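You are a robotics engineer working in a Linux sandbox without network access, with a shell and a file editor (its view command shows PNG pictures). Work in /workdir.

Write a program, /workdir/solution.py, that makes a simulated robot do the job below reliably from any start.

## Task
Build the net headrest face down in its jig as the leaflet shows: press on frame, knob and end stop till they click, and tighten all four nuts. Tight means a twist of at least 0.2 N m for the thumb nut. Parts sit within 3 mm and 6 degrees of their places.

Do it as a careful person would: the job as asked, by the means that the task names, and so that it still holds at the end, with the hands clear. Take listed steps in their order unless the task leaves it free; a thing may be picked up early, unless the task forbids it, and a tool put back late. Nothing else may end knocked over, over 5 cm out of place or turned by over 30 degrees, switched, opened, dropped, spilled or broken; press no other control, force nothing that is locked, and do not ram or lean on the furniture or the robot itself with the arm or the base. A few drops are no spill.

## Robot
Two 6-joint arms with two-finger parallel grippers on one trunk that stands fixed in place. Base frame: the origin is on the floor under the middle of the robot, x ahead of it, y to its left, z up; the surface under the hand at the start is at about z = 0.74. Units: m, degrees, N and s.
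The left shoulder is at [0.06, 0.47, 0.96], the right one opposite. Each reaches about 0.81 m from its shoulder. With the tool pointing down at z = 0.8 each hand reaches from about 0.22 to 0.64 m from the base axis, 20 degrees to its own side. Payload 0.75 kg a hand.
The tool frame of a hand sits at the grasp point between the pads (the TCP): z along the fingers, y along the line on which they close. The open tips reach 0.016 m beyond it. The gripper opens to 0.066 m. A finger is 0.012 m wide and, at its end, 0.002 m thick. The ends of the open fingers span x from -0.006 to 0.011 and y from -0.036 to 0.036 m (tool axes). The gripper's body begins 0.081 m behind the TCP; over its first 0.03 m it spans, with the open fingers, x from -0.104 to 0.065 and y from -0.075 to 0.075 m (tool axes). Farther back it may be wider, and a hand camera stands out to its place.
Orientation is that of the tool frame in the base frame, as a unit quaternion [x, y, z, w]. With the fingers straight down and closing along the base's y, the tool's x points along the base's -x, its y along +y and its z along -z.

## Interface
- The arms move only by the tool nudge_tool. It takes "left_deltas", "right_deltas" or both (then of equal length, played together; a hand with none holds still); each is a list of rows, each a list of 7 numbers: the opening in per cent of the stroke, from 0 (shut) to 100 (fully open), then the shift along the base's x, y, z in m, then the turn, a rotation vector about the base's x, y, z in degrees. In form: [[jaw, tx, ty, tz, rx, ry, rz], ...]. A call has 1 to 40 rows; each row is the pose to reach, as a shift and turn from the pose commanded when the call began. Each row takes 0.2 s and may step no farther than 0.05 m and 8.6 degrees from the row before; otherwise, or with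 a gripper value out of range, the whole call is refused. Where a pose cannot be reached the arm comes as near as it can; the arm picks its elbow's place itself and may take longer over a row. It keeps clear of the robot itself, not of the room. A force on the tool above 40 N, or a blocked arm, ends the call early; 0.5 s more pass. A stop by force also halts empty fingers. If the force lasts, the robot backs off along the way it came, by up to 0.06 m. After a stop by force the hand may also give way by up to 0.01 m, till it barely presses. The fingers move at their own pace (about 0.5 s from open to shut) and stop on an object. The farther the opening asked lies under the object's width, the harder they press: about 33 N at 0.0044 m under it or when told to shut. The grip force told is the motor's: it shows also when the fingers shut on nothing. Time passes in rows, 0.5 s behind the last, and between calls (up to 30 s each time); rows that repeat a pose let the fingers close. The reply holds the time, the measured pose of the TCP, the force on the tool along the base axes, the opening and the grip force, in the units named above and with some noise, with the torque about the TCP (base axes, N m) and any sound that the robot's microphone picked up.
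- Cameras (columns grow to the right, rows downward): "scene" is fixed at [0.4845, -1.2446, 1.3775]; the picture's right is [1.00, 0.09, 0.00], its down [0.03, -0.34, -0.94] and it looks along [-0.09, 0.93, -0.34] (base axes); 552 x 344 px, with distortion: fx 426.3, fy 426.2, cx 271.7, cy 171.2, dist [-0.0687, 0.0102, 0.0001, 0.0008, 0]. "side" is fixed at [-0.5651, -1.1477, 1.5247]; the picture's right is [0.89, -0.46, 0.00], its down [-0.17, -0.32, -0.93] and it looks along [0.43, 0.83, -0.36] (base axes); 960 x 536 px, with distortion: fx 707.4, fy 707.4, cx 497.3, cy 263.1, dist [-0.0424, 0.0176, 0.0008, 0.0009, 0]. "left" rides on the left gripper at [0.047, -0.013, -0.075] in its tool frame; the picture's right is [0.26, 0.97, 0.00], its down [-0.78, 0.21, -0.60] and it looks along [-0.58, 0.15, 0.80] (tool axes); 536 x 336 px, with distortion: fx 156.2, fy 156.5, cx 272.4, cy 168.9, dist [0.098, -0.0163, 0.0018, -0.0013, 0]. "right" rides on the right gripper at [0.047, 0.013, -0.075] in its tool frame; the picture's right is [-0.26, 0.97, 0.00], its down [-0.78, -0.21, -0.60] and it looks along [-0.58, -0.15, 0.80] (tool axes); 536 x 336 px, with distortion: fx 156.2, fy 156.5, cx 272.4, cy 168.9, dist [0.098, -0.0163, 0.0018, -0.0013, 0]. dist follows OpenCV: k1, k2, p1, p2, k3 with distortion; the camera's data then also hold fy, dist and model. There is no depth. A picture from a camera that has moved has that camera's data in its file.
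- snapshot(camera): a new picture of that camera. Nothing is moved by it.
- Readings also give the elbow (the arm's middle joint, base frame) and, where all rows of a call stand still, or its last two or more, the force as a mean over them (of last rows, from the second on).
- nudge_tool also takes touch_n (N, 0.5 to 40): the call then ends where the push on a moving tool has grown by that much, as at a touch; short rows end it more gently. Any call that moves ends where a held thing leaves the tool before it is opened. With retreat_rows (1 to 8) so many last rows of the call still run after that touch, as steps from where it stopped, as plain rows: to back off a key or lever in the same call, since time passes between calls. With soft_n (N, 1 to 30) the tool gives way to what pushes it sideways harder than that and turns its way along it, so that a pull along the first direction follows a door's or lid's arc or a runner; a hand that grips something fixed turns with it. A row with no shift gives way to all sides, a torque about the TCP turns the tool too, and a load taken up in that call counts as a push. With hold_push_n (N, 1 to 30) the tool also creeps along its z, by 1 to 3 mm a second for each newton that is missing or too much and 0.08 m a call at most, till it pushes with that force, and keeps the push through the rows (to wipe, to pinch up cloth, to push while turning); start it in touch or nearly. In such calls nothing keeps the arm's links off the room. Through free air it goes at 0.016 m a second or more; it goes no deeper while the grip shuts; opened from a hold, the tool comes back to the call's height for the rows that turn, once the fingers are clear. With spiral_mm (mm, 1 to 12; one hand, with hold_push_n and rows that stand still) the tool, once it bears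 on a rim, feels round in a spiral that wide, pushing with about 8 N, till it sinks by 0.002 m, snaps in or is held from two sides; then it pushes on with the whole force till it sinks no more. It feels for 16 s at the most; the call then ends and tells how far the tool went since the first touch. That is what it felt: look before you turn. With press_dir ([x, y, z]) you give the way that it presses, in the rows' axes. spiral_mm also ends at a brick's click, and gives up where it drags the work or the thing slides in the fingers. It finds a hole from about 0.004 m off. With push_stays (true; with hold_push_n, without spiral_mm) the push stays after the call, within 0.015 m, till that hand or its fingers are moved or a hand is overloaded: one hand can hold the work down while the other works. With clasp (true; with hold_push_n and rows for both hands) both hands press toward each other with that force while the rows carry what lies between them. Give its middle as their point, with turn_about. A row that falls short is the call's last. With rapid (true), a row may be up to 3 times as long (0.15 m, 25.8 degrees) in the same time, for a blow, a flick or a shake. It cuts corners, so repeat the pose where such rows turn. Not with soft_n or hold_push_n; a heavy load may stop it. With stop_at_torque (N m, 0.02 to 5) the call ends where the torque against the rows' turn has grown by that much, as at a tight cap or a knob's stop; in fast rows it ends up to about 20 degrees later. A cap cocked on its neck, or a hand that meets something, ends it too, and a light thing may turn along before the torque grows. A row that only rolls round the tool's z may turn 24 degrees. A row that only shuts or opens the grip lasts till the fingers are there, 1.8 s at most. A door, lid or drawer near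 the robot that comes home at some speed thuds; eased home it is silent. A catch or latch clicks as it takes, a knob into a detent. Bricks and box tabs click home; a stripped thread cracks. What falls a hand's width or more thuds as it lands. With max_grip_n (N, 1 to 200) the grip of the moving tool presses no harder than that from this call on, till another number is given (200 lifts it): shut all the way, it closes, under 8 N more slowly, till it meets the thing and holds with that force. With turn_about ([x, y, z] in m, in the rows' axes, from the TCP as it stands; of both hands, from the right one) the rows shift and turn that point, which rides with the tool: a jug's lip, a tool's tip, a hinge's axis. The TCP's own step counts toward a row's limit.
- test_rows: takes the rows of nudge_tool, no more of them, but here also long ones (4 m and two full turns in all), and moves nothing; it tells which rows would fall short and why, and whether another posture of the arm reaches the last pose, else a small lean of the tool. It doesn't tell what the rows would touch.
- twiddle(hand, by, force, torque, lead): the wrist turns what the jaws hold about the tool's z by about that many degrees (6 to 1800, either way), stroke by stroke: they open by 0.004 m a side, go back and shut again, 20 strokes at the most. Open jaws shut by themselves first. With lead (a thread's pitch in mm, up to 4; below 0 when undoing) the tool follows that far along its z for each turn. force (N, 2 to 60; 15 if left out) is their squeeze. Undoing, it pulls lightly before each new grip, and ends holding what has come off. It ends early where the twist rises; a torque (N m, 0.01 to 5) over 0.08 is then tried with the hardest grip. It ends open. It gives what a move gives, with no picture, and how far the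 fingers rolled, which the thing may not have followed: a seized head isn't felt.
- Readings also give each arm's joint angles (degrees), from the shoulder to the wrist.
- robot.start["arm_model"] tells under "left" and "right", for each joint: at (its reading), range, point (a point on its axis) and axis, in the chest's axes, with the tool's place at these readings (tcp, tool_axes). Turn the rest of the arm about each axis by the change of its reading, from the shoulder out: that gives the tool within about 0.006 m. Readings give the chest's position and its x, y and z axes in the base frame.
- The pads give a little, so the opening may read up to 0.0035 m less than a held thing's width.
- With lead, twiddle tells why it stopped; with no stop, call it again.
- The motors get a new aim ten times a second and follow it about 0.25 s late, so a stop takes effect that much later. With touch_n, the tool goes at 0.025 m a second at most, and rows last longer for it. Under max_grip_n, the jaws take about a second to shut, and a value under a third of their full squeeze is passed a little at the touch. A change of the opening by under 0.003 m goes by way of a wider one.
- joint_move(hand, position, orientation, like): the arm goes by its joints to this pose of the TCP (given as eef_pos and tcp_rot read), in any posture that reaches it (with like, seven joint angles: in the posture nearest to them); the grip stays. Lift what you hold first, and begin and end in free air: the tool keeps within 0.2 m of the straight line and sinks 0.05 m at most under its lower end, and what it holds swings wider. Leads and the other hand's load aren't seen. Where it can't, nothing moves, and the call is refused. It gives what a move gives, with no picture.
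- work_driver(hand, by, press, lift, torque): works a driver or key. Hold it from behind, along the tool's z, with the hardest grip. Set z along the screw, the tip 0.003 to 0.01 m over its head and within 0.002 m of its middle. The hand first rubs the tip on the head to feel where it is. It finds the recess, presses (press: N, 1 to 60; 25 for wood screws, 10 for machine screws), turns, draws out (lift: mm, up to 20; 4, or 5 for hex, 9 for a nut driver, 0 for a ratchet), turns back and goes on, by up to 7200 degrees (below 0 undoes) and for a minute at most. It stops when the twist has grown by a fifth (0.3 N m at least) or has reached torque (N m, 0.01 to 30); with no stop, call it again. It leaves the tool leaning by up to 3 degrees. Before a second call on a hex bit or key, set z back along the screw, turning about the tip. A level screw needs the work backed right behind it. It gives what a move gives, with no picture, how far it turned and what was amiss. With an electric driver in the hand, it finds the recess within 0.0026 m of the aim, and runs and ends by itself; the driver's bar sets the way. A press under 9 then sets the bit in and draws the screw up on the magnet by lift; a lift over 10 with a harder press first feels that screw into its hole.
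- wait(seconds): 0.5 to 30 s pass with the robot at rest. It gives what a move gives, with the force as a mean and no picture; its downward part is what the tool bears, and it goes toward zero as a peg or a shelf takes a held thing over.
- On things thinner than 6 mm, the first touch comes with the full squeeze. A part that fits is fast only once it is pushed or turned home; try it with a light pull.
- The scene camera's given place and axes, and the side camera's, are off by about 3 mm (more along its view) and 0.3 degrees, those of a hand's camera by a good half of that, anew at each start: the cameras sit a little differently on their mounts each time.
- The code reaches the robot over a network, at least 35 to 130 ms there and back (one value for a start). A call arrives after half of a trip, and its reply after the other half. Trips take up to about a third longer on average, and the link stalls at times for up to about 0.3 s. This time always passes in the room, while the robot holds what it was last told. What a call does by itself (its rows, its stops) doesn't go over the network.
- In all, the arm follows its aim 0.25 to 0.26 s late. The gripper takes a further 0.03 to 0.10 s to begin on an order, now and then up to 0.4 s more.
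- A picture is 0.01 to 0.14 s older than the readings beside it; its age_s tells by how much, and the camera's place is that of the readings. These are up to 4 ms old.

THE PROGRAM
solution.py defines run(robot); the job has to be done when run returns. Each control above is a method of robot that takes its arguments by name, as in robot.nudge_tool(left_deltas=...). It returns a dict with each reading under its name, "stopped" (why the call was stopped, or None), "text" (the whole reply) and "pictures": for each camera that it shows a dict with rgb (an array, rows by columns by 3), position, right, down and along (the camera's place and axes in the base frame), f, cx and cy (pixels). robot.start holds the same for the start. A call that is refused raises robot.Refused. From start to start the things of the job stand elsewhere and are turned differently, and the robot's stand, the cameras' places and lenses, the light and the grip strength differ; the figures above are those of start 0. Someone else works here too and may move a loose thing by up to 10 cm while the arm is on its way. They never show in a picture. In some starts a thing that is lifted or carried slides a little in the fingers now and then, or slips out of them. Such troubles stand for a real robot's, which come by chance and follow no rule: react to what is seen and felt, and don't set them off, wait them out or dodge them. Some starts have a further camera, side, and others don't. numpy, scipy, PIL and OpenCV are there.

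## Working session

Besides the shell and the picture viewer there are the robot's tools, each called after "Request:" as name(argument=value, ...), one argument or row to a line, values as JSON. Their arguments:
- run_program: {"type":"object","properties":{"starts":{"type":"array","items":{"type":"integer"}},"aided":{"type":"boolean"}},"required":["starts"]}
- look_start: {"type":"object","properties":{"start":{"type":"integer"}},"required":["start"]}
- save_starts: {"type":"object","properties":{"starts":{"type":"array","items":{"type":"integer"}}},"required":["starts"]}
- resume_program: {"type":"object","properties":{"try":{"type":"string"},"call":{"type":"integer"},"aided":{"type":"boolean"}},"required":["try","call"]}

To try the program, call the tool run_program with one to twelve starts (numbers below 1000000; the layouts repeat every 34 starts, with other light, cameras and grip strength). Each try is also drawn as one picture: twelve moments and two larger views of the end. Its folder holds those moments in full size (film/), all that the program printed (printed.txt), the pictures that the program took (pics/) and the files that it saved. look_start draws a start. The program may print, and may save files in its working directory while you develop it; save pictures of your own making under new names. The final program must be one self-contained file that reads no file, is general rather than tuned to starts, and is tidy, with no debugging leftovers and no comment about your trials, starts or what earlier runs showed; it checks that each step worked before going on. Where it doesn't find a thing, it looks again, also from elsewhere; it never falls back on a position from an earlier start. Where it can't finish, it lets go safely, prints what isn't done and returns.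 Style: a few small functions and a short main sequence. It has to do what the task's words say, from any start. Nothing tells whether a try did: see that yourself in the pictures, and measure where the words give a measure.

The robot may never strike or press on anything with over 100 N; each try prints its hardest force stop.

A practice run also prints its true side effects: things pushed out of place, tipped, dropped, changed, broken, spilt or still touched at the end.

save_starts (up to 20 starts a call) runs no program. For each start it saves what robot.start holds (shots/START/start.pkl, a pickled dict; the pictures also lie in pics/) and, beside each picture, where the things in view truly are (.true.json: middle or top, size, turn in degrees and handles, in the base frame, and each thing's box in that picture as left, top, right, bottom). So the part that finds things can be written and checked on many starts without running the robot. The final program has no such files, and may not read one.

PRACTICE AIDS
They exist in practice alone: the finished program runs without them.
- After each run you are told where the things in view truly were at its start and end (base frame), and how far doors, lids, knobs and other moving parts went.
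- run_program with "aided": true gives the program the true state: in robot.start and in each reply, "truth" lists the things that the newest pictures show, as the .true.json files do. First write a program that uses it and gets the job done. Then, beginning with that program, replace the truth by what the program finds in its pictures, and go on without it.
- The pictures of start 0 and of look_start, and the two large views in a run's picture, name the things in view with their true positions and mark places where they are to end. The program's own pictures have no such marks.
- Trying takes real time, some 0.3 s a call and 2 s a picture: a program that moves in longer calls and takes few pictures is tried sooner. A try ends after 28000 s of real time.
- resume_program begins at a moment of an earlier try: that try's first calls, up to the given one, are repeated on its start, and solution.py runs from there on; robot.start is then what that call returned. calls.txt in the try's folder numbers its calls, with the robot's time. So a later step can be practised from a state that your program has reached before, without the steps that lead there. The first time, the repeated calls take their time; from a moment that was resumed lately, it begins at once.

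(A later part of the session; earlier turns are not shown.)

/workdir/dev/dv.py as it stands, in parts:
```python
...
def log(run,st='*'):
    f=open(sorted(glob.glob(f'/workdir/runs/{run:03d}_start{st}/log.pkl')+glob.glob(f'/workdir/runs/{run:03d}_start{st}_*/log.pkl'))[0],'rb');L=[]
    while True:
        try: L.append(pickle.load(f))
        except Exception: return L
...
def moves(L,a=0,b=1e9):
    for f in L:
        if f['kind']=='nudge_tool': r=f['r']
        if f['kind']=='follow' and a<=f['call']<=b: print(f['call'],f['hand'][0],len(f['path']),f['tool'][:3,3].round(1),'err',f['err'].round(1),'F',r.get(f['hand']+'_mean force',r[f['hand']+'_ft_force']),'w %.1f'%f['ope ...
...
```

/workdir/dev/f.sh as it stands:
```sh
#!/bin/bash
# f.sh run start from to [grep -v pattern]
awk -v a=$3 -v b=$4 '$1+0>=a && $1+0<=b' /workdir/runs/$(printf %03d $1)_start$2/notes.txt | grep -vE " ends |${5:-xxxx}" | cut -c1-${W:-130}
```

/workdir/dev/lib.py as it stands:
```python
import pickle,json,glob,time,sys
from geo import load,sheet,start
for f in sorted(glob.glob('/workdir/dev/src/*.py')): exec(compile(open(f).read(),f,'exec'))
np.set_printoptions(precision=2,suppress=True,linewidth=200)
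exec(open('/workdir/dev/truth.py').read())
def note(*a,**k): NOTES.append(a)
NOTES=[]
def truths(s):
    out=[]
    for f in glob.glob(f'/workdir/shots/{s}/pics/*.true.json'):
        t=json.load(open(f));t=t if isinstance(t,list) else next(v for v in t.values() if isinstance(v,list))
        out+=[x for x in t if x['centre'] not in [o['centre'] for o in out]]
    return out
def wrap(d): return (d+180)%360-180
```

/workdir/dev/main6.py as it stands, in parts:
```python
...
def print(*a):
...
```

Request:
run_program(
  starts=[43,47,40,48,51,46,53,54],
  aided=true,
)

```text
start 43: the program ran to its end; ended at 2300 s after 976 calls; force stops 0; side effects: none; picture: runs/025_start43/film.png
truly, at the start (base frame, m): net panel middle [0.483, 0.307, 0.751], turned 0.0 degrees; neck cushion middle [0.565, -0.243, 0.751], turned 1.0 degrees; tilt pawl middle [0.373, -0.389, 0.747], turned 177.0 degrees; collar saddle middle [0.665, -0.115, 0.771], turned 13.0 degrees; lift pawl middle [0.552, -0.171, 0.746], turned -87.0 degrees; headrest post middle [0.533, -0.325, 0.752], turned -90.0 degrees; collar cover middle [0.429, -0.155, 0.746], turned -8.0 degrees; pivot liner middle [0.36, -0.33, 0.748], turned -146.0 degrees; pivot clamp middle [0.363, 0.021, 0.746], turned -94.0 degrees; pivot liner middle [0.433, 0.187, 0.748], turned 69.0 degrees; pivot clamp middle [0.43, -0.025, 0.746], turned -105.0 degrees; headrest frame middle [0.485, 0.548, 0.769], turned -5.0 degrees; coat knob middle [0.497, 0.441, 0.754], turned 96.0 degrees; end stop middle [0.363, -0.226, 0.747], turned 35.0 degrees; thumb nut middle [0.316, 0.111, 0.747], turned -164.0 degrees; thumb nut middle [0.369, -0.061, 0.747], turned -25.0 degrees
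truly, at the end (base frame, m): net panel middle [0.58, 0.069, 0.761], turned -90.0 degrees; neck cushion middle [0.553, 0.07, 0.763], turned 90.0 degrees; tilt pawl middle [0.559, 0.069, 0.79], turned -90.0 degrees; collar saddle middle [0.43, 0.071, 0.826], turned 90.0 degrees; lift pawl middle [0.43, 0.071, 0.81], turned -90.0 degrees; headrest post middle [0.448, 0.07, 0.813], turned -91.0 degrees; collar cover middle [0.43, 0.071, 0.839], turned 90.0 degrees; pivot liner middle [0.539, 0.109, 0.791], turned -91.0 degrees; pivot clamp middle [0.539, 0.122, 0.805], turned 88.0 degrees; pivot liner middle [0.538, 0.029, 0.791], turned 89.0 degrees; pivot clamp middle [0.538, 0.017, 0.805], turned -88.0 degrees; headrest frame middle [0.58, 0.069, 0.795], turned -90.0 degrees; coat knob middle [0.489, 0.07, 0.846], turned 175.0 degrees; end stop middle [0.361, 0.072, 0.84], turned -46.0 degrees; thumb nut middle [0.43, 0.111, 0.852], turned 91.0 degrees; thumb nut middle [0.539, 0.134, 0.819], turned 96.0 degrees
744 1609s TROUBLE a thumb nut doesn't screw down
975 2293s ALL DONE

start 47: the program ran to its end; ended at 400 s after 158 calls; force stops 1, the hardest at 43 N; side effects: none; picture: runs/025_start47/film.png
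truly, at the start (base frame, m): net panel middle [0.522, 0.274, 0.751], turned -2.0 degrees; neck cushion middle [0.572, -0.285, 0.751], turned 2.0 degrees; tilt pawl middle [0.353, -0.048, 0.747], turned 4.0 degrees; collar saddle middle [0.634, -0.199, 0.77], turned 164.0 degrees; lift pawl middle [0.398, -0.088, 0.746], turned -7.0 degrees; headrest post middle [0.533, -0.375, 0.752], turned -90.0 degrees; collar cover middle [0.489, -0.18, 0.746], turned 154.0 degrees; pivot liner middle [0.457, -0.059, 0.748], turned 62.0 degrees; pivot clamp middle [0.447, 0.149, 0.747], turned -102.0 degrees; pivot liner middle [0.332, 0.096, 0.748], turned -80.0 degrees; pivot clamp middle [0.376, 0.149, 0.746], turned 144.0 degrees; headrest frame middle [0.531, 0.48, 0.769], turned 29.0 degrees; coat knob middle [0.3, 0.033, 0.754], turned -161.0 degrees; end stop middle [0.322, -0.163, 0.747], turned 91.0 degrees; thumb nut middle [0.347, 0.208, 0.747], turned -121.0 degrees; thumb nut middle [0.339, -0.208, 0.747], turned -130.0 degrees
truly, at the end (base frame, m): net panel middle [0.61, 0.303, 0.751], turned 20.0 degrees; neck cushion middle [0.62, 0.277, 0.753], turned -160.0 degrees; tilt pawl middle [0.353, -0.048, 0.747], turned 4.0 degrees; collar saddle middle [0.634, -0.199, 0.77], turned 164.0 degrees; lift pawl middle [0.398, -0.088, 0.746], turned -7.0 degrees; headrest post middle [0.533, -0.375, 0.752], turned -90.0 degrees; collar cover middle [0.489, -0.18, 0.746], turned 154.0 degrees; pivot liner middle [0.457, -0.059, 0.748], turned 62.0 degrees; pivot clamp middle [0.447, 0.149, 0.747], turned -102.0 degrees; pivot liner middle [0.332, 0.096, 0.748], turned -80.0 degrees; pivot clamp middle [0.376, 0.149, 0.746], turned 144.0 degrees; headrest frame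 middle [0.61, 0.303, 0.785], turned 20.0 degrees; coat knob middle [0.3, 0.033, 0.754], turned -161.0 degrees; end stop middle [0.322, -0.163, 0.747], turned 91.0 degrees; thumb nut middle [0.347, 0.208, 0.747], turned -121.0 degrees; thumb nut middle [0.339, -0.208, 0.747], turned -130.0 degrees
149 375s TROUBLE the left arm was held up (stopped in row 8 (left hand): the force on the tool passed its limit a
158 400s ^^^^^^^^^
  File "solution.py", line 1895, in persist
    return job(cell, *what)
  File "solution.py", line 1837, in fit_part
    part = cell.seated(seat) or bring(cell, seat)
                                ~~~~~^^^^^^^^^^^^
  File "solution.py", line 1823, in bring
    plan = fetch(cell, seat)
  File "solution.py", line 1802, in fetch
    pick_up(cell, plan)
    ~~~~~~~^^^^^^^^^^^^
  File "solution.py", line 1711, in pick_up
    cell.forget(part, part.fallen())
    ~~~~~~~~~~~^^^^^^^^^^^^^^^^^^^^^
  File "solution.py", line 1225, in forget
    self.dropped += [part.kind] * dropped
                    ~~~~~~~~~~~~^~~~~~~~~
TypeError: can't multiply sequence by non-int of type 'numpy.bool'

start 40: the program ran to its end; ended at 1124 s after 374 calls; force stops 0; side effects: none; picture: runs/025_start40/film.png
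truly, at the start (base frame, m): net panel middle [0.455, 0.309, 0.751], turned -3.0 degrees; neck cushion middle [0.506, -0.219, 0.751], turned 164.0 degrees; tilt pawl middle [0.223, -0.294, 0.747], turned 20.0 degrees; collar saddle middle [0.536, -0.131, 0.771], turned 18.0 degrees; lift pawl middle [0.36, -0.221, 0.746], turned -44.0 degrees; headrest post middle [0.433, -0.325, 0.752], turned -90.0 degrees; collar cover middle [0.331, -0.111, 0.746], turned 11.0 degrees; pivot liner middle [0.257, -0.027, 0.748], turned -57.0 degrees; pivot clamp middle [0.252, 0.087, 0.746], turned 89.0 degrees; pivot liner middle [0.247, -0.381, 0.748], turned -7.0 degrees; pivot clamp middle [0.251, 0.149, 0.746], turned -6.0 degrees; headrest frame middle [0.525, 0.519, 0.769], turned 27.0 degrees; coat knob middle [0.235, 0.327, 0.754], turned -179.0 degrees; end stop middle [0.286, -0.23, 0.747], turned -54.0 degrees; thumb nut middle [0.305, -0.012, 0.747], turned 76.0 degrees; thumb nut middle [0.238, -0.106, 0.747], turned 66.0 degrees
truly, at the end (base frame, m): 
251 742s TROUBLE the end stop isn't to be seen
373 1119s TROUBLE Not done: fit net panel, fit cushion, fit frame, fit tilt pawl, fit liner, fit liner, fit saddle, fit lift paw

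start 48: the program ran to its end; ended at 2341 s after 1049 calls; force stops 0; side effects: none; picture: runs/025_start48/film.png
truly, at the start (base frame, m): net panel middle [0.512, 0.263, 0.751], turned 0.0 degrees; neck cushion middle [0.498, -0.199, 0.751], turned -7.0 degrees; tilt pawl middle [0.474, -0.283, 0.747], turned -114.0 degrees; collar saddle middle [0.705, -0.211, 0.77], turned 5.0 degrees; lift pawl middle [0.359, -0.323, 0.746], turned 114.0 degrees; headrest post middle [0.533, -0.375, 0.752], turned -90.0 degrees; collar cover middle [0.363, -0.098, 0.746], turned 124.0 degrees; pivot liner middle [0.335, 0.179, 0.748], turned 157.0 degrees; pivot clamp middle [0.366, 0.395, 0.746], turned -158.0 degrees; pivot liner middle [0.418, 0.175, 0.748], turned 60.0 degrees; pivot clamp middle [0.353, 0.11, 0.746], turned 142.0 degrees; headrest frame middle [0.606, 0.451, 0.769], turned 15.0 degrees; coat knob middle [0.306, 0.327, 0.754], turned 50.0 degrees; end stop middle [0.393, -0.38, 0.747], turned 1.0 degrees; thumb nut middle [0.418, 0.126, 0.747], turned -20.0 degrees; thumb nut middle [0.3, -0.001, 0.747], turned -73.0 degrees
truly, at the end (base frame, m): net panel middle [0.58, 0.02, 0.761], turned -90.0 degrees; neck cushion middle [0.551, 0.02, 0.763], turned 90.0 degrees; tilt pawl middle [0.559, 0.02, 0.79], turned 90.0 degrees; collar saddle middle [0.431, 0.019, 0.826], turned 90.0 degrees; lift pawl middle [0.431, 0.02, 0.81], turned -89.0 degrees; headrest post middle [0.448, 0.019, 0.813], turned -90.0 degrees; collar cover middle [0.431, 0.019, 0.839], turned 89.0 degrees; pivot liner middle [0.538, 0.06, 0.791], turned -90.0 degrees; pivot clamp middle [0.538, 0.072, 0.805], turned 90.0 degrees; pivot liner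 middle [0.538, -0.021, 0.791], turned 90.0 degrees; pivot clamp middle [0.538, -0.032, 0.805], turned -88.0 degrees; headrest frame middle [0.58, 0.02, 0.795], turned -90.0 degrees; coat knob middle [0.406, 0.101, 0.754], turned -139.0 degrees; end stop middle [0.36, 0.019, 0.84], turned -99.0 degrees; thumb nut middle [0.538, 0.083, 0.819], turned -34.0 degrees; thumb nut middle [0.431, 0.059, 0.852], turned -140.0 degrees
1040 2318s TROUBLE the knob doesn't go into its place
1049 2341s ^^^^^^^^^
  File "solution.py", line 1895, in persist
    return job(cell, *what)
  File "solution.py", line 1837, in fit_part
    part = cell.seated(seat) or bring(cell, seat)
                                ~~~~~^^^^^^^^^^^^
  File "solution.py", line 1823, in bring
    plan = fetch(cell, seat)
  File "solution.py", line 1802, in fetch
    pick_up(cell, plan)
    ~~~~~~~^^^^^^^^^^^^
  File "solution.py", line 1711, in pick_up
    cell.forget(part, part.fallen())
    ~~~~~~~~~~~^^^^^^^^^^^^^^^^^^^^^
  File "solution.py", line 1225, in forget
    self.dropped += [part.kind] * dropped
                    ~~~~~~~~~~~~^~~~~~~~~
TypeError: can't multiply sequence by non-int of type 'numpy.bool'

start 51: the program ran to its end; ended at 2186 s after 920 calls; force stops 0; side effects: none; picture: runs/025_start51/film.png
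truly, at the start (base frame, m): net panel middle [0.504, 0.249, 0.751], turned -1.0 degrees; neck cushion middle [0.567, -0.289, 0.751], turned 178.0 degrees; tilt pawl middle [0.602, -0.171, 0.747], turned 26.0 degrees; collar saddle middle [0.679, -0.191, 0.77], turned 72.0 degrees; lift pawl middle [0.349, -0.075, 0.746], turned 165.0 degrees; headrest post middle [0.533, -0.375, 0.752], turned -90.0 degrees; collar cover middle [0.445, -0.198, 0.746], turned 3.0 degrees; pivot liner middle [0.448, -0.09, 0.748], turned 42.0 degrees; pivot clamp middle [0.333, 0.021, 0.746], turned 134.0 degrees; pivot liner middle [0.425, -0.262, 0.748], turned 19.0 degrees; pivot clamp middle [0.393, 0.377, 0.746], turned 51.0 degrees; headrest frame middle [0.624, 0.487, 0.769], turned 7.0 degrees; coat knob middle [0.35, 0.141, 0.754], turned 57.0 degrees; end stop middle [0.345, -0.18, 0.747], turned -161.0 degrees; thumb nut middle [0.331, 0.366, 0.747], turned -113.0 degrees; thumb nut middle [0.535, -0.178, 0.747], turned -155.0 degrees
truly, at the end (base frame, m): net panel middle [0.58, 0.021, 0.761], turned -90.0 degrees; neck cushion middle [0.553, 0.019, 0.763], turned -90.0 degrees; tilt pawl middle [0.559, 0.02, 0.79], turned 90.0 degrees; collar saddle middle [0.431, 0.021, 0.826], turned 90.0 degrees; lift pawl middle [0.43, 0.021, 0.81], turned 89.0 degrees; headrest post middle [0.448, 0.02, 0.813], turned -90.0 degrees; collar cover middle [0.431, 0.02, 0.839], turned 89.0 degrees; pivot liner middle [0.538, 0.06, 0.791], turned 90.0 degrees; pivot clamp middle [0.538, -0.031, 0.805], turned -90.0 degrees; pivot liner middle [0.538, -0.019, 0.791], turned -90.0 degrees; pivot clamp middle [0.538, 0.072, 0.805], turned 90.0 degrees; headrest frame middle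 [0.58, 0.021, 0.795], turned -90.0 degrees; coat knob middle [0.488, 0.02, 0.846], turned -144.0 degrees; end stop middle [0.36, 0.021, 0.84], turned 39.0 degrees; thumb nut middle [0.538, 0.084, 0.819], turned -31.0 degrees; thumb nut middle [0.539, -0.044, 0.819], turned -100.0 degrees
919 2179s ALL DONE

start 46: the program ran to its end; ended at 1043 s after 404 calls; force stops 0; side effects: none; picture: runs/025_start46/film.png
truly, at the start (base frame, m): net panel middle [0.463, 0.296, 0.751], turned 4.0 degrees; neck cushion middle [0.597, -0.214, 0.751], turned -10.0 degrees; tilt pawl middle [0.336, -0.264, 0.747], turned 131.0 degrees; collar saddle middle [0.469, -0.141, 0.77], turned 177.0 degrees; lift pawl middle [0.336, -0.167, 0.746], turned -7.0 degrees; headrest post middle [0.483, -0.325, 0.752], turned -90.0 degrees; collar cover middle [0.602, -0.44, 0.746], turned -15.0 degrees; pivot liner middle [0.303, -0.051, 0.748], turned 82.0 degrees; pivot clamp middle [0.299, 0.218, 0.746], turned 84.0 degrees; pivot liner middle [0.275, -0.242, 0.748], turned 86.0 degrees; pivot clamp middle [0.269, 0.011, 0.746], turned 108.0 degrees; headrest frame middle [0.445, 0.516, 0.769], turned -21.0 degrees; coat knob middle [0.317, 0.139, 0.754], turned 14.0 degrees; end stop middle [0.381, -0.078, 0.747], turned -11.0 degrees; thumb nut middle [0.359, -0.016, 0.747], turned 35.0 degrees; thumb nut middle [0.278, -0.144, 0.747], turned -58.0 degrees
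truly, at the end (base frame, m): net panel middle [0.463, 0.296, 0.751], turned 4.0 degrees; neck cushion middle [0.597, -0.214, 0.751], turned -10.0 degrees; tilt pawl middle [0.454, -0.399, 0.747], turned 166.0 degrees; collar saddle middle [0.469, -0.141, 0.77], turned 177.0 degrees; lift pawl middle [0.336, -0.167, 0.746], turned -7.0 degrees; headrest post middle [0.483, -0.325, 0.752], turned -90.0 degrees; collar cover middle [0.296, -0.391, 0.746], turned 126.0 degrees; pivot liner middle [0.303, -0.051, 0.748], turned 82.0 degrees; pivot clamp middle [0.355, 0.43, 0.747], turned -45.0 degrees; pivot liner middle [0.358, -0.252, 0.748], turned 153.0 degrees; pivot clamp middle [0.269, 0.011, 0.746], turned 108.0 degrees; headrest frame middle [0.445, 0.516, 0.769], turned -21.0 degrees; coat knob middle [0.317, 0.139, 0.754], turned 14.0 degrees; end stop middle [0.436, -0.228, 0.747], turned 40.0 degrees; thumb nut middle [0.359, -0.016, 0.747], turned 35.0 degrees; thumb nut middle [0.278, -0.144, 0.747], turned -58.0 degrees
404 1043s ine 2001, in persist
    if DEV['mode']=='flip': flips(cell);raise KeyError('flips done')
                            ~~~~~^^^^^^
  File "solution.py", line 1967, in flips
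    move_aside(cell,pl);scrutinise_aided(cell,part,False);find_missing(cell);part=cell.parts[-1]
    ~~~~~~~~~~^^^^^^^^^
  File "solution.py", line 1792, in move_aside
    pick_up(cell, plan)
    ~~~~~~~^^^^^^^^^^^^
  File "solution.py", line 1711, in pick_up
    cell.forget(part, part.fallen())
    ~~~~~~~~~~~^^^^^^^^^^^^^^^^^^^^^
  File "solution.py", line 1225, in forget
    self.dropped += [part.kind] * dropped
                    ~~~~~~~~~~~~^~~~~~~~~
TypeError: can't multiply sequence by non-int of type 'numpy.bool'

start 53: the program ran to its end; ended at 2340 s after 925 calls; force stops 1, the hardest at 40 N; side effects: none; picture: runs/025_start53/film.png
truly, at the start (base frame, m): net panel middle [0.545, 0.267, 0.751], turned 3.0 degrees; neck cushion middle [0.524, -0.237, 0.751], turned 1.0 degrees; tilt pawl middle [0.41, -0.456, 0.747], turned 162.0 degrees; collar saddle middle [0.53, -0.172, 0.771], turned -5.0 degrees; lift pawl middle [0.383, -0.282, 0.746], turned 85.0 degrees; headrest post middle [0.483, -0.375, 0.752], turned -90.0 degrees; collar cover middle [0.322, -0.139, 0.746], turned 0.0 degrees; pivot liner middle [0.452, -0.285, 0.748], turned 166.0 degrees; pivot clamp middle [0.277, -0.018, 0.746], turned -79.0 degrees; pivot liner middle [0.299, 0.189, 0.748], turned -10.0 degrees; pivot clamp middle [0.363, 0.165, 0.746], turned 93.0 degrees; headrest frame middle [0.489, 0.483, 0.769], turned 168.0 degrees; coat knob middle [0.346, 0.228, 0.754], turned 77.0 degrees; end stop middle [0.319, -0.367, 0.747], turned -48.0 degrees; thumb nut middle [0.269, 0.106, 0.747], turned 50.0 degrees; thumb nut middle [0.326, -0.067, 0.747], turned -91.0 degrees
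truly, at the end (base frame, m): net panel middle [0.53, 0.02, 0.761], turned -90.0 degrees; neck cushion middle [0.501, 0.02, 0.763], turned 89.0 degrees; tilt pawl middle [0.508, 0.021, 0.79], turned 90.0 degrees; collar saddle middle [0.381, 0.02, 0.826], turned 90.0 degrees; lift pawl middle [0.38, 0.02, 0.81], turned -90.0 degrees; headrest post middle [0.398, 0.02, 0.813], turned -91.0 degrees; collar cover middle [0.38, 0.02, 0.839], turned 90.0 degrees; pivot liner middle [0.488, -0.02, 0.791], turned 90.0 degrees; pivot clamp middle [0.488, -0.032, 0.805], turned -89.0 degrees; pivot liner middle [0.488, 0.06, 0.791], turned 89.0 degrees; pivot clamp middle [0.489, 0.072, 0.805], turned 89.0 degrees; headrest frame middle [0.53, 0.02, 0.795], turned -90.0 degrees; coat knob middle [0.438, 0.019, 0.846], turned 157.0 degrees; end stop middle [0.31, 0.02, 0.84], turned -68.0 degrees; thumb nut middle [0.488, 0.084, 0.819], turned 45.0 degrees; thumb nut middle [0.488, -0.044, 0.819], turned 139.0 degrees
84 240s TROUBLE the left arm was held up (stopped in row 8 (left hand): the held thing left the tool; the comman
433 944s TROUBLE the right arm was held up (stopped in row 23 (right hand): the held thing left the tool; the com
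462 1031s TROUBLE the right arm was held up (stopped in row 7 (right hand): the held thing left the tool; the comm
924 2333s ALL DONE

start 54: the program ran to its end; ended at 2076 s after 909 calls; force stops 0; side effects: none; picture: runs/025_start54/film.png
truly, at the start (base frame, m): net panel middle [0.519, 0.274, 0.751], turned 1.0 degrees; neck cushion middle [0.526, -0.272, 0.751], turned 4.0 degrees; tilt pawl middle [0.37, -0.022, 0.747], turned -99.0 degrees; collar saddle middle [0.646, -0.188, 0.77], turned -30.0 degrees; lift pawl middle [0.348, -0.381, 0.746], turned 142.0 degrees; headrest post middle [0.533, -0.375, 0.752], turned -90.0 degrees; collar cover middle [0.398, -0.184, 0.746], turned 1.0 degrees; pivot liner middle [0.389, -0.297, 0.748], turned -67.0 degrees; pivot clamp middle [0.435, -0.077, 0.746], turned -69.0 degrees; pivot liner middle [0.31, -0.082, 0.748], turned 146.0 degrees; pivot clamp middle [0.403, 0.103, 0.746], turned -3.0 degrees; headrest frame middle [0.627, 0.446, 0.769], turned -166.0 degrees; coat knob middle [0.342, 0.202, 0.754], turned 173.0 degrees; end stop middle [0.365, 0.151, 0.747], turned -8.0 degrees; thumb nut middle [0.476, 0.128, 0.747], turned 62.0 degrees; thumb nut middle [0.383, -0.109, 0.747], turned -76.0 degrees
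truly, at the end (base frame, m): net panel middle [0.58, 0.02, 0.761], turned -90.0 degrees; neck cushion middle [0.552, 0.021, 0.763], turned 91.0 degrees; tilt pawl middle [0.559, 0.02, 0.79], turned -90.0 degrees; collar saddle middle [0.43, 0.019, 0.826], turned 90.0 degrees; lift pawl middle [0.431, 0.019, 0.81], turned -89.0 degrees; headrest post middle [0.448, 0.019, 0.813], turned -90.0 degrees; collar cover middle [0.431, 0.019, 0.839], turned 90.0 degrees; pivot liner middle [0.538, 0.06, 0.791], turned -90.0 degrees; pivot clamp middle [0.539, -0.032, 0.805], turned -88.0 degrees; pivot liner middle [0.538, -0.021, 0.791], turned 91.0 degrees; pivot clamp middle [0.537, 0.073, 0.805], turned 91.0 degrees; headrest frame middle [0.58, 0.02, 0.795], turned -89.0 degrees; coat knob middle [0.488, 0.019, 0.846], turned -28.0 degrees; end stop middle [0.36, 0.018, 0.84], turned -110.0 degrees; thumb nut middle [0.538, 0.084, 0.819], turned 1.0 degrees; thumb nut middle [0.539, -0.044, 0.819], turned -144.0 degrees
908 2069s ALL DONE
```

```bash
cd /workdir/dev; W=220 ./f.sh 25 47 125 158 truth; echo; ./f.sh 25 48 905 935 truth;  ./f.sh 25 48 1036 1049
```

```text
125 336s seen [0.9 -0.4 -0.3 -0.1 -0.0 -0.1] 0.71
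127 339s seen [0.1 -0.4 -0.2 -0.1 -0.0 -0.0] 0.72
129 340s seen [0.1 -0.2 -0.3 -0.2 -0.0 -0.0] 0.73
130 344s at grip [1.8 -0.7 2.5 -0.1 -0.2 0.0]
131 345s width 53.60 53.50 [2.8 -0.5 3.2 -0.2 -0.5 0.2]
133 347s held [1.6 0.0 -0.3 0.1 1.1 -0.1] 0.53 [1.6 -0.0 -0.4 0.1 1.1 -0.2] 0.53
136 358s held [1.5 -0.0 -0.2 0.2 1.2 -0.3] 0.48 [1.5 -0.0 -0.3 0.1 1.1 -0.3] 0.48
138 360s held [1.5 -0.0 -0.2 0.1 1.1 -0.3] 0.44 [1.5 -0.0 -0.2 0.1 1.1 -0.3] 0.44
140 362s held [1.5 0.0 -0.0 0.1 1.3 -0.3] 0.45 [1.5 0.0 -0.1 0.1 1.2 -0.3] 0.45
141 365s in [0.0 0.0] [-0.1 -0.2 3.8 -0.0 0.0 -0.5] 9
143 367s held [1.6 0.1 -0.0 0.1 1.7 -0.3] 0.47 [1.6 0.1 -0.0 0.1 1.7 -0.3] 0.47
143 367s down [0.9 0.1 1.2 -0.7 -0.1 -0.1] 0.00 0
145 369s held [1.6 0.1 0.0 0.0 1.3 -0.3] 0.45 [1.6 0.1 0.0 0.0 1.3 -0.4] 0.45
145 369s down [0.8 -1.5 0.5 -0.4 0.2 -0.2] 0.00 0
147 371s held [1.5 0.1 -0.1 0.5 1.2 -0.4] 0.45 [1.6 0.1 -0.1 0.4 1.2 -0.4] 0.45
147 371s down [1.2 -1.5 -0.1 -0.4 0.4 -0.1] 0.00 0
148 374s REPLY nudge_tool stopped in row 8 (left hand): the force on the tool passed its limit at 43 N (the readings are from after the stop); the commanded pose is now the measured one | stopped in row 8 (left hand): th
149 375s TROUBLE the left arm was held up (stopped in row 8 (left hand): the force on the tool passed its limit a
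149 375s == step 2 frame cpu 43
153 390s held [1.4 0.2 -0.4 1.2 1.3 -0.3] 0.40 [1.5 0.2 -0.5 1.1 1.2 -0.3] 0.40
156 396s plan frame left 2.51 [-34.9 22.6 19.5] [90.0 0.0 -148.0] [0.0 0.0 26.0]
158 400s seen [0.8 -0.5 1.3 -0.0 0.2 0.6] 0.25
158 400s ^^^^^^^^^
158 400s end cpu 46

905 2154s in [0.0 0.0] [3.6 -0.4 5.5 -0.5 -0.7 0.0] 8
907 2156s held [-0.2 0.4 -0.2 0.0 -0.3 0.0] 0.57 [0.6 0.3 -2.2 -0.0 1.2 0.0] 0.68
907 2156s down [7.5 -0.9 5.6 -0.6 -0.8 -0.0] 0.00 0
909 2159s held [-0.2 0.4 -0.2 -0.0 -0.3 0.0] 0.60 [-2.3 0.5 6.7 -0.0 -3.7 -0.0] 0.61
909 2159s down [13.3 -3.5 3.8 -1.0 -1.2 0.1] 0.00 0
911 2161s held [1.0 -0.0 0.1 -0.0 0.3 -0.0] 0.45 [-1.2 0.5 3.4 0.1 -2.7 0.0] 0.55
911 2161s down [19.3 -5.2 -0.3 -1.4 -1.7 -0.1] 0.00 0
913 2164s held [-0.1 0.7 0.1 0.0 -0.2 0.0] 0.39 [2.3 0.3 -2.5 0.5 10.8 0.2] 0.49
914 2166s in [-0.3 0.3] [0.5 -0.6 6.2 -0.2 -0.3 -0.2] 8
916 2168s held [0.9 0.6 0.0 -0.0 0.1 0.0] 0.44 [3.1 -0.2 -2.9 0.1 -0.8 0.1] 0.58
917 2170s in [0.1 -0.6] [-0.1 -0.9 4.2 -0.0 -0.1 0.0] 8
919 2172s held [-1.2 0.1 -0.3 0.1 -0.5 0.0] 0.46 [1.3 0.5 -0.5 -0.3 3.8 -0.0] 0.47
919 2172s down [-2.5 1.0 1.4 0.2 0.2 0.0] 0.00 0
921 2174s held [1.0 1.2 0.2 -0.1 -0.2 0.0] 0.50 [-0.4 1.0 2.0 -1.2 8.1 -0.2] 0.50
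921 2174s down [0.1 -1.6 -0.1 -0.2 -0.3 0.0] 0.00 0
923 2177s held [-0.7 0.7 -0.2 -0.1 -0.3 -0.0] 0.43 [-2.9 0.2 2.7 -0.0 2.1 -0.0] 0.45
923 2177s down [0.4 -1.5 -2.4 -0.7 -0.5 0.1] 0.00 0
925 2179s held [-0.3 -0.6 -0.0 0.1 -0.3 -0.0] 0.45 [-0.6 -0.6 -0.8 0.2 13.1 -0.0] 0.40
926 2182s in [0.5 0.6] [-0.0 1.2 -2.8 0.5 0.1 -0.2] 8
928 2183s held [-0.9 0.4 -0.1 -0.1 -0.3 0.0] 0.35 [-3.2 0.2 3.3 -0.0 2.1 -0.0] 0.44
928 2183s down [-1.0 -0.6 -3.1 -0.3 -0.2 -0.3] 0.00 0
930 2185s held [-0.9 0.9 -0.1 -0.2 -0.3 0.0] 0.40 [-3.4 0.2 3.9 0.2 1.0 0.1] 0.52
930 2185s down [-0.9 -2.4 -2.9 -0.7 -0.5 -0.4] 0.00 0
932 2188s held [-0.7 1.3 -0.0 -0.2 -0.3 0.0] 0.37 [-4.1 0.9 5.8 -0.4 0.2 -0.1] 0.38
932 2188s down [1.6 -5.3 -4.6 -0.6 -1.0 -0.5] 0.00 0
934 2190s held [-0.3 0.7 0.0 -0.2 0.1 0.0] 0.35 [-2.3 0.8 2.5 -0.6 8.4 -0.0] 0.40
935 2193s in [0.0 0.0] [0.4 -1.0 2.0 0.0 -0.0 0.1] 8
1036 2314s held [-0.4 0.2 0.1 -0.1 0.1 -0.0] 0.33 [-2.7 0.1 4.5 -0.3 0.3 -0.1] 0.47
1036 2314s down [-1.5 -0.8 -3.4 0.2 -0.1 -0.0] 0.00 0
1038 2316s held [-1.0 0.3 0.0 -0.1 -0.5 -0.0] 0.35 [-2.4 0.3 4.9 -0.5 -4.2 -0.2] 0.44
1038 2316s down [-2.4 0.2 -12.8 0.7 0.6 -0.2] 0.00 0
1040 2318s held [-0.5 0.5 0.0 -0.3 -0.1 -0.1] 0.31 [-3.1 0.3 6.1 -0.4 -3.5 -0.2] 0.43
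1040 2318s down [-1.8 -0.3 -14.0 0.2 0.1 0.0] 0.00 0
1040 2318s TROUBLE the knob doesn't go into its place
1040 2318s truth [-96.0 1.0 109.0] -33.00 69 [86.0 132.0]
1040 2318s == step 21 knob cpu 139
1044 2332s held [-1.9 0.2 -0.1 -0.0 -1.2 0.0] 0.22 [-3.5 0.6 6.7 -0.3 -15.5 -0.1] 0.38
1047 2338s plan knob left 0.08 [4.7 0.0 33.9] [-0.0 0.0 -164.0] [-92.1 0.0 92.2]
1049 2341s seen [-5.2 -5.0 0.0 0.0 -0.0 -0.1] 0.16
1049 2341s ^^^^^^^^^
1049 2341s end cpu 140
```

```bash
cd /workdir/dev; ./f.sh 25 43 725 760 | cut -c1-200; grep -n -B3 -A3 "passed its limit" ../runs/025_start53/notes.txt | cut -c1-260; ./f.sh 25 46 392 404; ./f.sh 25 40 70 104
```

```text
727 1564s REPLY nudge_tool stopped in row 4 (right hand): the torque grew by the amount asked; the commanded pose is now the measu
728 1565s turn 24.30 1 [-1.8 -1.8 -0.2 -0.5 -0.6 -2.9] 1
732 1571s REPLY nudge_tool stopped in row 3 (right hand): the torque grew by the amount asked; the commanded pose is now the measu
733 1572s turn 24.30 1 [-0.3 0.9 0.1 -0.2 -1.1 0.3] 2
735 1575s turned 2242.50
736 1575s rest [-0.4 1.2 1.5 1.1 -1.5 -0.1] 0.65
736 1575s truth [-149.0 41.0 118.0] 206.00 0 [111.0 125.0]
736 1575s truth [-43.0 64.0 85.0] 27.00 0 [78.0 92.0]
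736 1575s == step 17 thumb nut cpu 118
736 1575s strokes left 25 [-0.0 0.0 -1.0]
741 1600s turn 23.20 24 [-1.1 -0.3 -2.4 0.1 -0.4 -0.2] 0
744 1609s REPLY nudge_tool None | heard: pop
744 1609s TROUBLE a thumb nut doesn't screw down
744 1609s truth [-149.0 41.0 118.0] 206.00 0 [111.0 125.0]
744 1609s truth [-43.0 64.0 85.0] 27.00 0 [78.0 92.0]
744 1609s == step 17 thumb nut cpu 119
745 1610s REPLY nudge_tool None | heard: snap
746 1612s strokes left 25 [-0.0 0.0 -1.0]
750 1625s turn 24.70 24 [-1.5 -0.3 -0.6 -0.0 -0.5 0.2] 0
754 1640s turn 24.70 24 [0.3 0.2 0.8 0.0 -0.6 0.3] 0
758 1655s turn 24.70 24 [0.4 0.3 -1.1 0.1 -0.7 0.2] 0
394-671 1552s turn 24.40 20 [-3.3 2.8 -0.6 -0.6 0.3 2.1] 0
395-675 1568s turn 24.40 20 [-1.6 1.6 -1.0 -0.5 0.2 2.4] 0
396-679 1584s turn 24.40 20 [-1.5 1.8 -0.4 -0.2 0.2 2.4] 0
397:683 1597s REPLY nudge_tool stopped in row 13 (right hand): the force on the tool passed its limit at 40 N (the readings are from after the stop); the commanded pose is now the measured one | stopped in row 13 (right hand): the force on the tool passed its 
398-684 1598s turn 0.00 11 [-10.8 -10.8 -3.6 -2.7 2.9 1.1] 1
399-688 1608s REPLY nudge_tool stopped in row 8 (right hand): the held thing left the tool; the commanded pose is now the measured one | stopped in row 8 (right hand): the held thing left the tool; the commanded pose is now the measured one
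400-689 1608s turn 0.00 7 [-2.6 -15.1 -3.4 -2.2 1.7 0.4] 2
392 1006s held [-0.6 0.1 -0.2 -0.8 0.9 -0.2] 0.61 [-0.8 0.1 -0.4 -1.1 1.4 -0.3] 0.61
401 1026s true part cover [-161.0 -416.0 110.0] 48 0.38 46.97
401 1026s FLIP cover 8.23
401 1026s plan cover right 8.23 [-0.1 -11.3 -3.2] [90.0 0.0 45.0] [-173.1 -467.9 11.9]
404 1043s seen [0.0 0.0 0.0 0.0 0.0 0.0] 0.00
404 1043s ine 2001, in persist
404 1043s end cpu 149
70 192s leaflet 0.95 [146.0 45.0 0.0 0.0 0.0 -4.0]
70 192s found cover 1.89 [-147.5 -181.4] 101.17
70 192s found lift pawl 1.80 [-118.2 -289.8] 45.39
70 192s found liner 1.78 [-222.6 -97.7] 33.12
70 192s found net panel 1.76 [-25.4 239.1] 86.96
70 192s found liner 1.76 [-231.4 -450.8] 82.57
70 192s found end stop 1.69 [-192.6 -300.5] -1.17
70 192s found cushion 1.63 [26.6 -287.6] 72.93
70 192s found tilt pawl 1.61 [-256.1 -365.6] 110.23
70 192s found clamp 1.60 [-227.9 17.1] -1.43
70 192s found frame 1.54 [44.3 450.4] 116.56
70 192s found thumb nut 1.50 [-257.1 -306.0] 0.09
70 192s found saddle 1.48 [57.6 -198.0] 107.85
70 192s found thumb nut 1.45 [-139.2 114.0] -0.33
70 192s found clamp 1.44 [-229.3 78.0] -95.91
70 192s found thumb nut 1.41 [-240.9 -175.9] 0.04
70 192s found thumb nut 1.37 [-174.7 -83.9] -0.27
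74 222s found post 1.26 [47.2 -395.1] 0.19
79 239s found knob 1.45 [-244.4 255.7] 0.66
79 239s FLIP end stop 3.16
79 239s plan end stop right 3.16 [8.9 0.0 19.3] [-0.0 0.0 -140.0] [-48.2 -459.0 11.0]
82 254s seen [0.3 0.6 -0.1 -0.0 0.0 -0.0] 0.97
84 257s seen [-0.0 0.2 -0.1 -0.0 0.0 -0.0] 0.98
86 258s seen [-0.0 0.2 -0.2 -0.0 0.0 0.0] 0.97
87 260s at grip [-0.0 -0.7 -0.5 -0.0 -0.0 -0.2]
88 261s width 21.00 22.00 [0.5 -0.2 -0.5 0.1 -0.0 -0.0]
90 263s held [0.2 0.4 0.1 0.1 0.6 0.1] 0.96 [-0.2 0.3 1.1 0.0 -0.3 0.0] 0.98
92 269s held [0.1 0.7 -0.0 -0.0 0.8 -0.0] 0.55 [0.2 0.8 -0.3 -0.1 1.6 -0.2] 0.58
101 289s true part end stop [-49.0 -467.0 11.0] 90 0.78 89.12
101 289s FLIP end stop 19.26
101 289s plan end stop right 19.26 [11.3 -0.1 -6.5] [-0.0 0.0 -45.0] [-46.5 -465.7 13.8]
104 311s seen [-1.0 -1.1 -0.0 0.0 0.0 -0.5] 0.88
```

```bash
cd /workdir/dev; ./f.sh 25 53 640 700 truth| cut -c1-150; cat > q.py <<'E'
from dv import *
def raw(L,a,b,h):
    for l in L:
        if a<=l['call']<=b and 'r' in l and (l['kind']!='snapshot' or 'heard' in l['r']['text']):
            r=l['r'];print(l['call'],l['kind'][:5],r.get(h+'_ft_force'),r.get(h+'_wrist_torque'),r.get(h+'_width'),r.get(h+'_joint angles'),[x[-60:] for x in r['text'].split('\n') if 'heard' in x])
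L=log(25,47);raw(L,141,151,'left');moves(L,141,151)
L=log(25,43);raw(L,739,746,'left');moves(L,739,746)
L=log(25,53);raw(L,678,690,'right');moves(L,675,690)
E
python q.py
```

```text
643 1448s turn 24.10 20 [-2.2 2.1 -0.4 0.3 0.2 0.4] 0
647 1462s turn 24.10 20 [-1.9 1.9 -0.9 0.2 0.3 0.0] 0
651 1475s turn 24.40 20 [-1.6 1.8 -0.9 0.0 0.2 -0.0] 0
655 1488s turn 24.10 20 [-2.0 1.8 -0.7 0.3 0.2 0.6] 0
659 1503s turn 21.50 20 [-8.7 7.3 -0.1 0.1 0.3 1.0] 0
663 1520s turn 24.80 20 [-1.8 1.9 0.6 -0.4 0.2 2.2] 0
667 1536s turn 24.40 20 [-0.1 0.8 0.2 -0.6 0.3 2.6] 0
671 1552s turn 24.40 20 [-3.3 2.8 -0.6 -0.6 0.3 2.1] 0
675 1568s turn 24.40 20 [-1.6 1.6 -1.0 -0.5 0.2 2.4] 0
679 1584s turn 24.40 20 [-1.5 1.8 -0.4 -0.2 0.2 2.4] 0
683 1597s REPLY nudge_tool stopped in row 13 (right hand): the force on the tool passed its limit at 40 N (the readings are from a
684 1598s turn 0.00 11 [-10.8 -10.8 -3.6 -2.7 2.9 1.1] 1
688 1608s REPLY nudge_tool stopped in row 8 (right hand): the held thing left the tool; the commanded pose is now the measured one
689 1608s turn 0.00 7 [-2.6 -15.1 -3.4 -2.2 1.7 0.4] 2
691 1612s turned 3135.00
692 1612s rest [-1.3 2.1 1.7 -1.4 -0.3 -0.0] 0.60
692 1612s == step 17 thumb nut cpu 171
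692 1612s strokes left 25 [-0.0 0.0 -1.0]
697 1636s turn 24.40 24 [-0.6 0.1 0.5 0.7 -0.4 0.7] 0
141 nudge [-8.8, 6.7, 5.6] [-0.11, 0.05, -0.18] 0.0536 [32.6, 60.7, 0.0, 51.1, 40.3, 52.7, 100.5] []
142 nudge [2.3, -0.4, 4.2] [0.37, 0.19, -0.16] 0.0536 [32.6, 61.0, 0.0, 51.3, 41.0, 51.7, 100.0] []
144 nudge [-13.3, 10.5, 9.2] [-0.06, 0.43, -0.21] 0.0536 [32.6, 61.6, 0.0, 50.2, 40.9, 52.1, 100.6] []
146 nudge [-20.2, 18.8, 18.9] [0.17, -0.01, 0.12] 0.0536 [32.5, 62.2, 0.0, 49.0, 40.9, 53.1, 100.8] []
148 nudge [-6.0, 5.1, 4.1] [-0.37, -0.51, 0.39] 0.0539 [32.3, 62.5, 0.0, 48.6, 41.4, 53.7, 100.5] []
149 joint [-4.1, 2.9, -0.6] [-0.23, 0.0, 0.23] 0.0536 [32.4, 62.5, 0.0, 48.6, 41.2, 53.8, 100.7] []
150 nudge [2.6, -1.4, -8.8] [-0.07, -0.03, 0.14] 0.0536 [32.3, 59.8, 0.0, 48.1, 39.4, 56.8, 103.9] []
151 nudge [5.8, -3.7, -2.2] [0.02, 0.12, 0.12] 0.0536 [31.8, 36.4, 0.0, 73.3, -28.0, 53.9, -55.1] []
141 l 5 [-35.8  23.4  50.9] err [ 0.1  0.2  1.8 -0.   0.  -0.5] F [-8.8, 6.7, 5.6] w 53.6
142 l 2 [-34.2  22.2  48. ] err [ 1.6 -1.1  4.9 -0.5 -0.3 -0. ] F [2.3, -0.4, 4.2] w 53.6
144 l 3 [-33.2  20.5  47.5] err [ 1.4 -2.4  8.4 -0.6 -0.1  0.1] F [-13.3, 10.5, 9.2] w 53.6
146 l 4 [-32.7  20.2  47.1] err [ 1.1 -1.1 14.  -0.7  0.3 -0.2] F [-20.2, 18.8, 18.9] w 53.6
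150 l 4 [-33.9  21.8  76.2] err [-0.8  1.3 -6.4  0.5  0.7 -0. ] F [2.6, -1.4, -8.8] w 53.6
739 nudge [4.2, -3.4, 7.4] [-0.02, 0.22, -0.02] 0.0365 [35.1, 60.3, 0.0, 35.5, -1.1, 85.0, 33.8] []
740 nudge [-11.3, 8.0, -0.1] [-0.06, -0.16, 0.04] 0.0232 [35.3, 60.4, 0.0, 34.7, -1.0, 85.8, 33.8] []
741 nudge [2.6, -2.6, -2.9] [-0.14, -0.13, 0.02] 0.0232 [35.5, 58.4, 0.0, 39.1, -1.3, 82.8, -145.8] []
742 nudge [11.7, -8.0, 3.6] [-0.02, 0.21, -0.03] 0.0369 [35.6, 58.1, 0.0, 39.8, -1.5, 82.0, -145.8] []
743 nudge [-7.5, 2.3, -2.7] [-0.09, -0.01, -0.2] 0.0365 [36.2, 60.7, 0.0, 35.7, -0.3, 86.3, 32.8] []
744 nudge [-3.5, 1.9, 5.7] [-0.15, 0.03, 0.03] 0.0182 [35.7, 60.6, 0.0, 35.9, -0.2, 87.1, 33.6] ['heard: pop']
745 nudge [5.7, -6.1, 1.6] [0.14, 0.18, -0.09] 0.0262 [35.9, 60.6, 0.0, 35.8, -0.1, 87.0, 33.6] ['heard: snap']
746 nudge [3.6, -2.6, -3.9] [-0.11, -0.12, -0.01] 0.0262 [35.6, 60.3, 0.0, 29.0, -0.1, 93.8, 34.1] []
739 l 7 [-40.3  64.5  88.5] err [ 0.2  1.1 -3.   0.2  0.1 -0.2] F [4.2, -3.4, 7.4] w 36.5
741 l 24 [-44.6  63.1  89.1] err [-1.1 -0.3 -2.4  0.1 -0.4 -0.2] F [2.6, -2.6, -2.9] w 23.2
743 l 25 [-53.4  56.9  83.1] err [-13.   -6.5  -8.4   0.6   2.2  -2.2] F [-7.5, 2.3, -2.7] w 36.5
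746 l 5 [-50.8  61.9 122.6] err [ 3.4  2.  -2.3 -0.  -0.1  0.6] F [3.6, -2.6, -3.9] w 26.2
678 nudge [12.5, 10.4, 2.9] [-0.28, 0.27, 0.13] 0.0244 [40.4, 59.4, 0.0, 37.3, 14.8, 78.5, -83.5] []
679 nudge [-7.7, -11.0, 0.6] [0.11, 0.02, 0.36] 0.0244 [51.2, 58.9, 0.0, 38.3, -16.9, 77.7, 79.9] []
680 nudge [9.3, 9.7, -0.3] [-0.15, 0.04, -0.03] 0.0363 [51.2, 59.0, 0.0, 38.7, -16.8, 77.3, 79.9] []
681 nudge [-11.3, -10.2, 0.1] [0.12, -0.1, -0.05] 0.0363 [40.2, 59.2, 0.0, 37.8, 15.2, 78.1, -83.7] []
682 nudge [3.7, 3.4, 0.1] [0.05, 0.27, 0.03] 0.0244 [40.2, 59.3, 0.0, 37.6, 15.2, 78.3, -83.8] []
683 nudge [-1.0, -1.1, 1.6] [-0.08, -0.04, 0.01] 0.0 [46.3, 45.8, 0.0, 63.8, -3.2, 56.1, 7.3] []
684 joint [-2.8, -2.8, 0.3] [0.05, -0.17, 0.02] 0.0 [46.3, 45.8, 0.0, 63.8, -3.1, 56.1, 7.3] []
685 nudge [-5.4, -5.6, -1.0] [0.12, -0.17, 0.02] 0.037 [46.3, 45.8, 0.0, 63.4, -3.1, 56.5, 7.3] []
686 nudge [-13.1, -10.1, 0.9] [-0.01, -0.16, -0.06] 0.037 [40.2, 59.9, 0.0, 36.5, 15.0, 79.0, -83.3] []
687 nudge [12.1, 9.4, 2.3] [-0.23, 0.3, 0.13] 0.0244 [40.2, 59.8, 0.0, 36.7, 15.0, 78.7, -83.3] []
688 nudge [-6.6, -5.6, -0.4] [0.02, -0.11, 0.0] 0.0 [42.5, 46.6, 0.0, 62.3, 6.5, 57.1, -29.7] []
689 joint [4.2, 4.0, -0.8] [-0.05, 0.1, 0.04] 0.0 [42.5, 46.7, 0.0, 62.3, 6.5, 57.1, -29.7] []
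690 nudge [-2.5, -3.0, -1.3] [0.06, -0.2, 0.0] 0.037 [42.4, 46.5, 0.0, 62.5, 6.4, 57.0, -29.9] []
675 r 21 [-44.5 -62.8  92.5] err [-1.6  1.6 -1.  -0.5  0.2  2.4] F [4.1, 4.5, 3.2] w 24.4
677 r 21 [-40.4 -66.1  93.8] err [-0.1  0.8  0.3 -0.1 -0.   0. ] F [-11.5, -10.4, 0.5] w 36.3
679 r 21 [-44.4 -62.6  93.1] err [-1.5  1.8 -0.4 -0.2  0.2  2.4] F [-7.7, -11.0, 0.6] w 24.4
681 r 21 [-39.7 -67.   93.3] err [ 0.6 -0.1 -0.2  0.2  0.1  0.3] F [-11.3, -10.2, 0.1] w 36.3
684 r 21 [-53.6 -77.3  89.9] err [-10.7 -12.9  -3.6  -0.7   4.1  68.6] F [-1.0, -1.1, 1.6] w 0.0
686 r 13 [-38.9 -66.8  93. ] err [ 1.5  0.1 -0.5 -0.1  0.2  0.1] F [-13.1, -10.1, 0.9] w 37.0
689 r 20 [-44.6 -82.2  90.1] err [ -1.7 -17.8  -3.4  -0.2   3.1  97.9] F [-6.6, -5.6, -0.4] w 0.0
```

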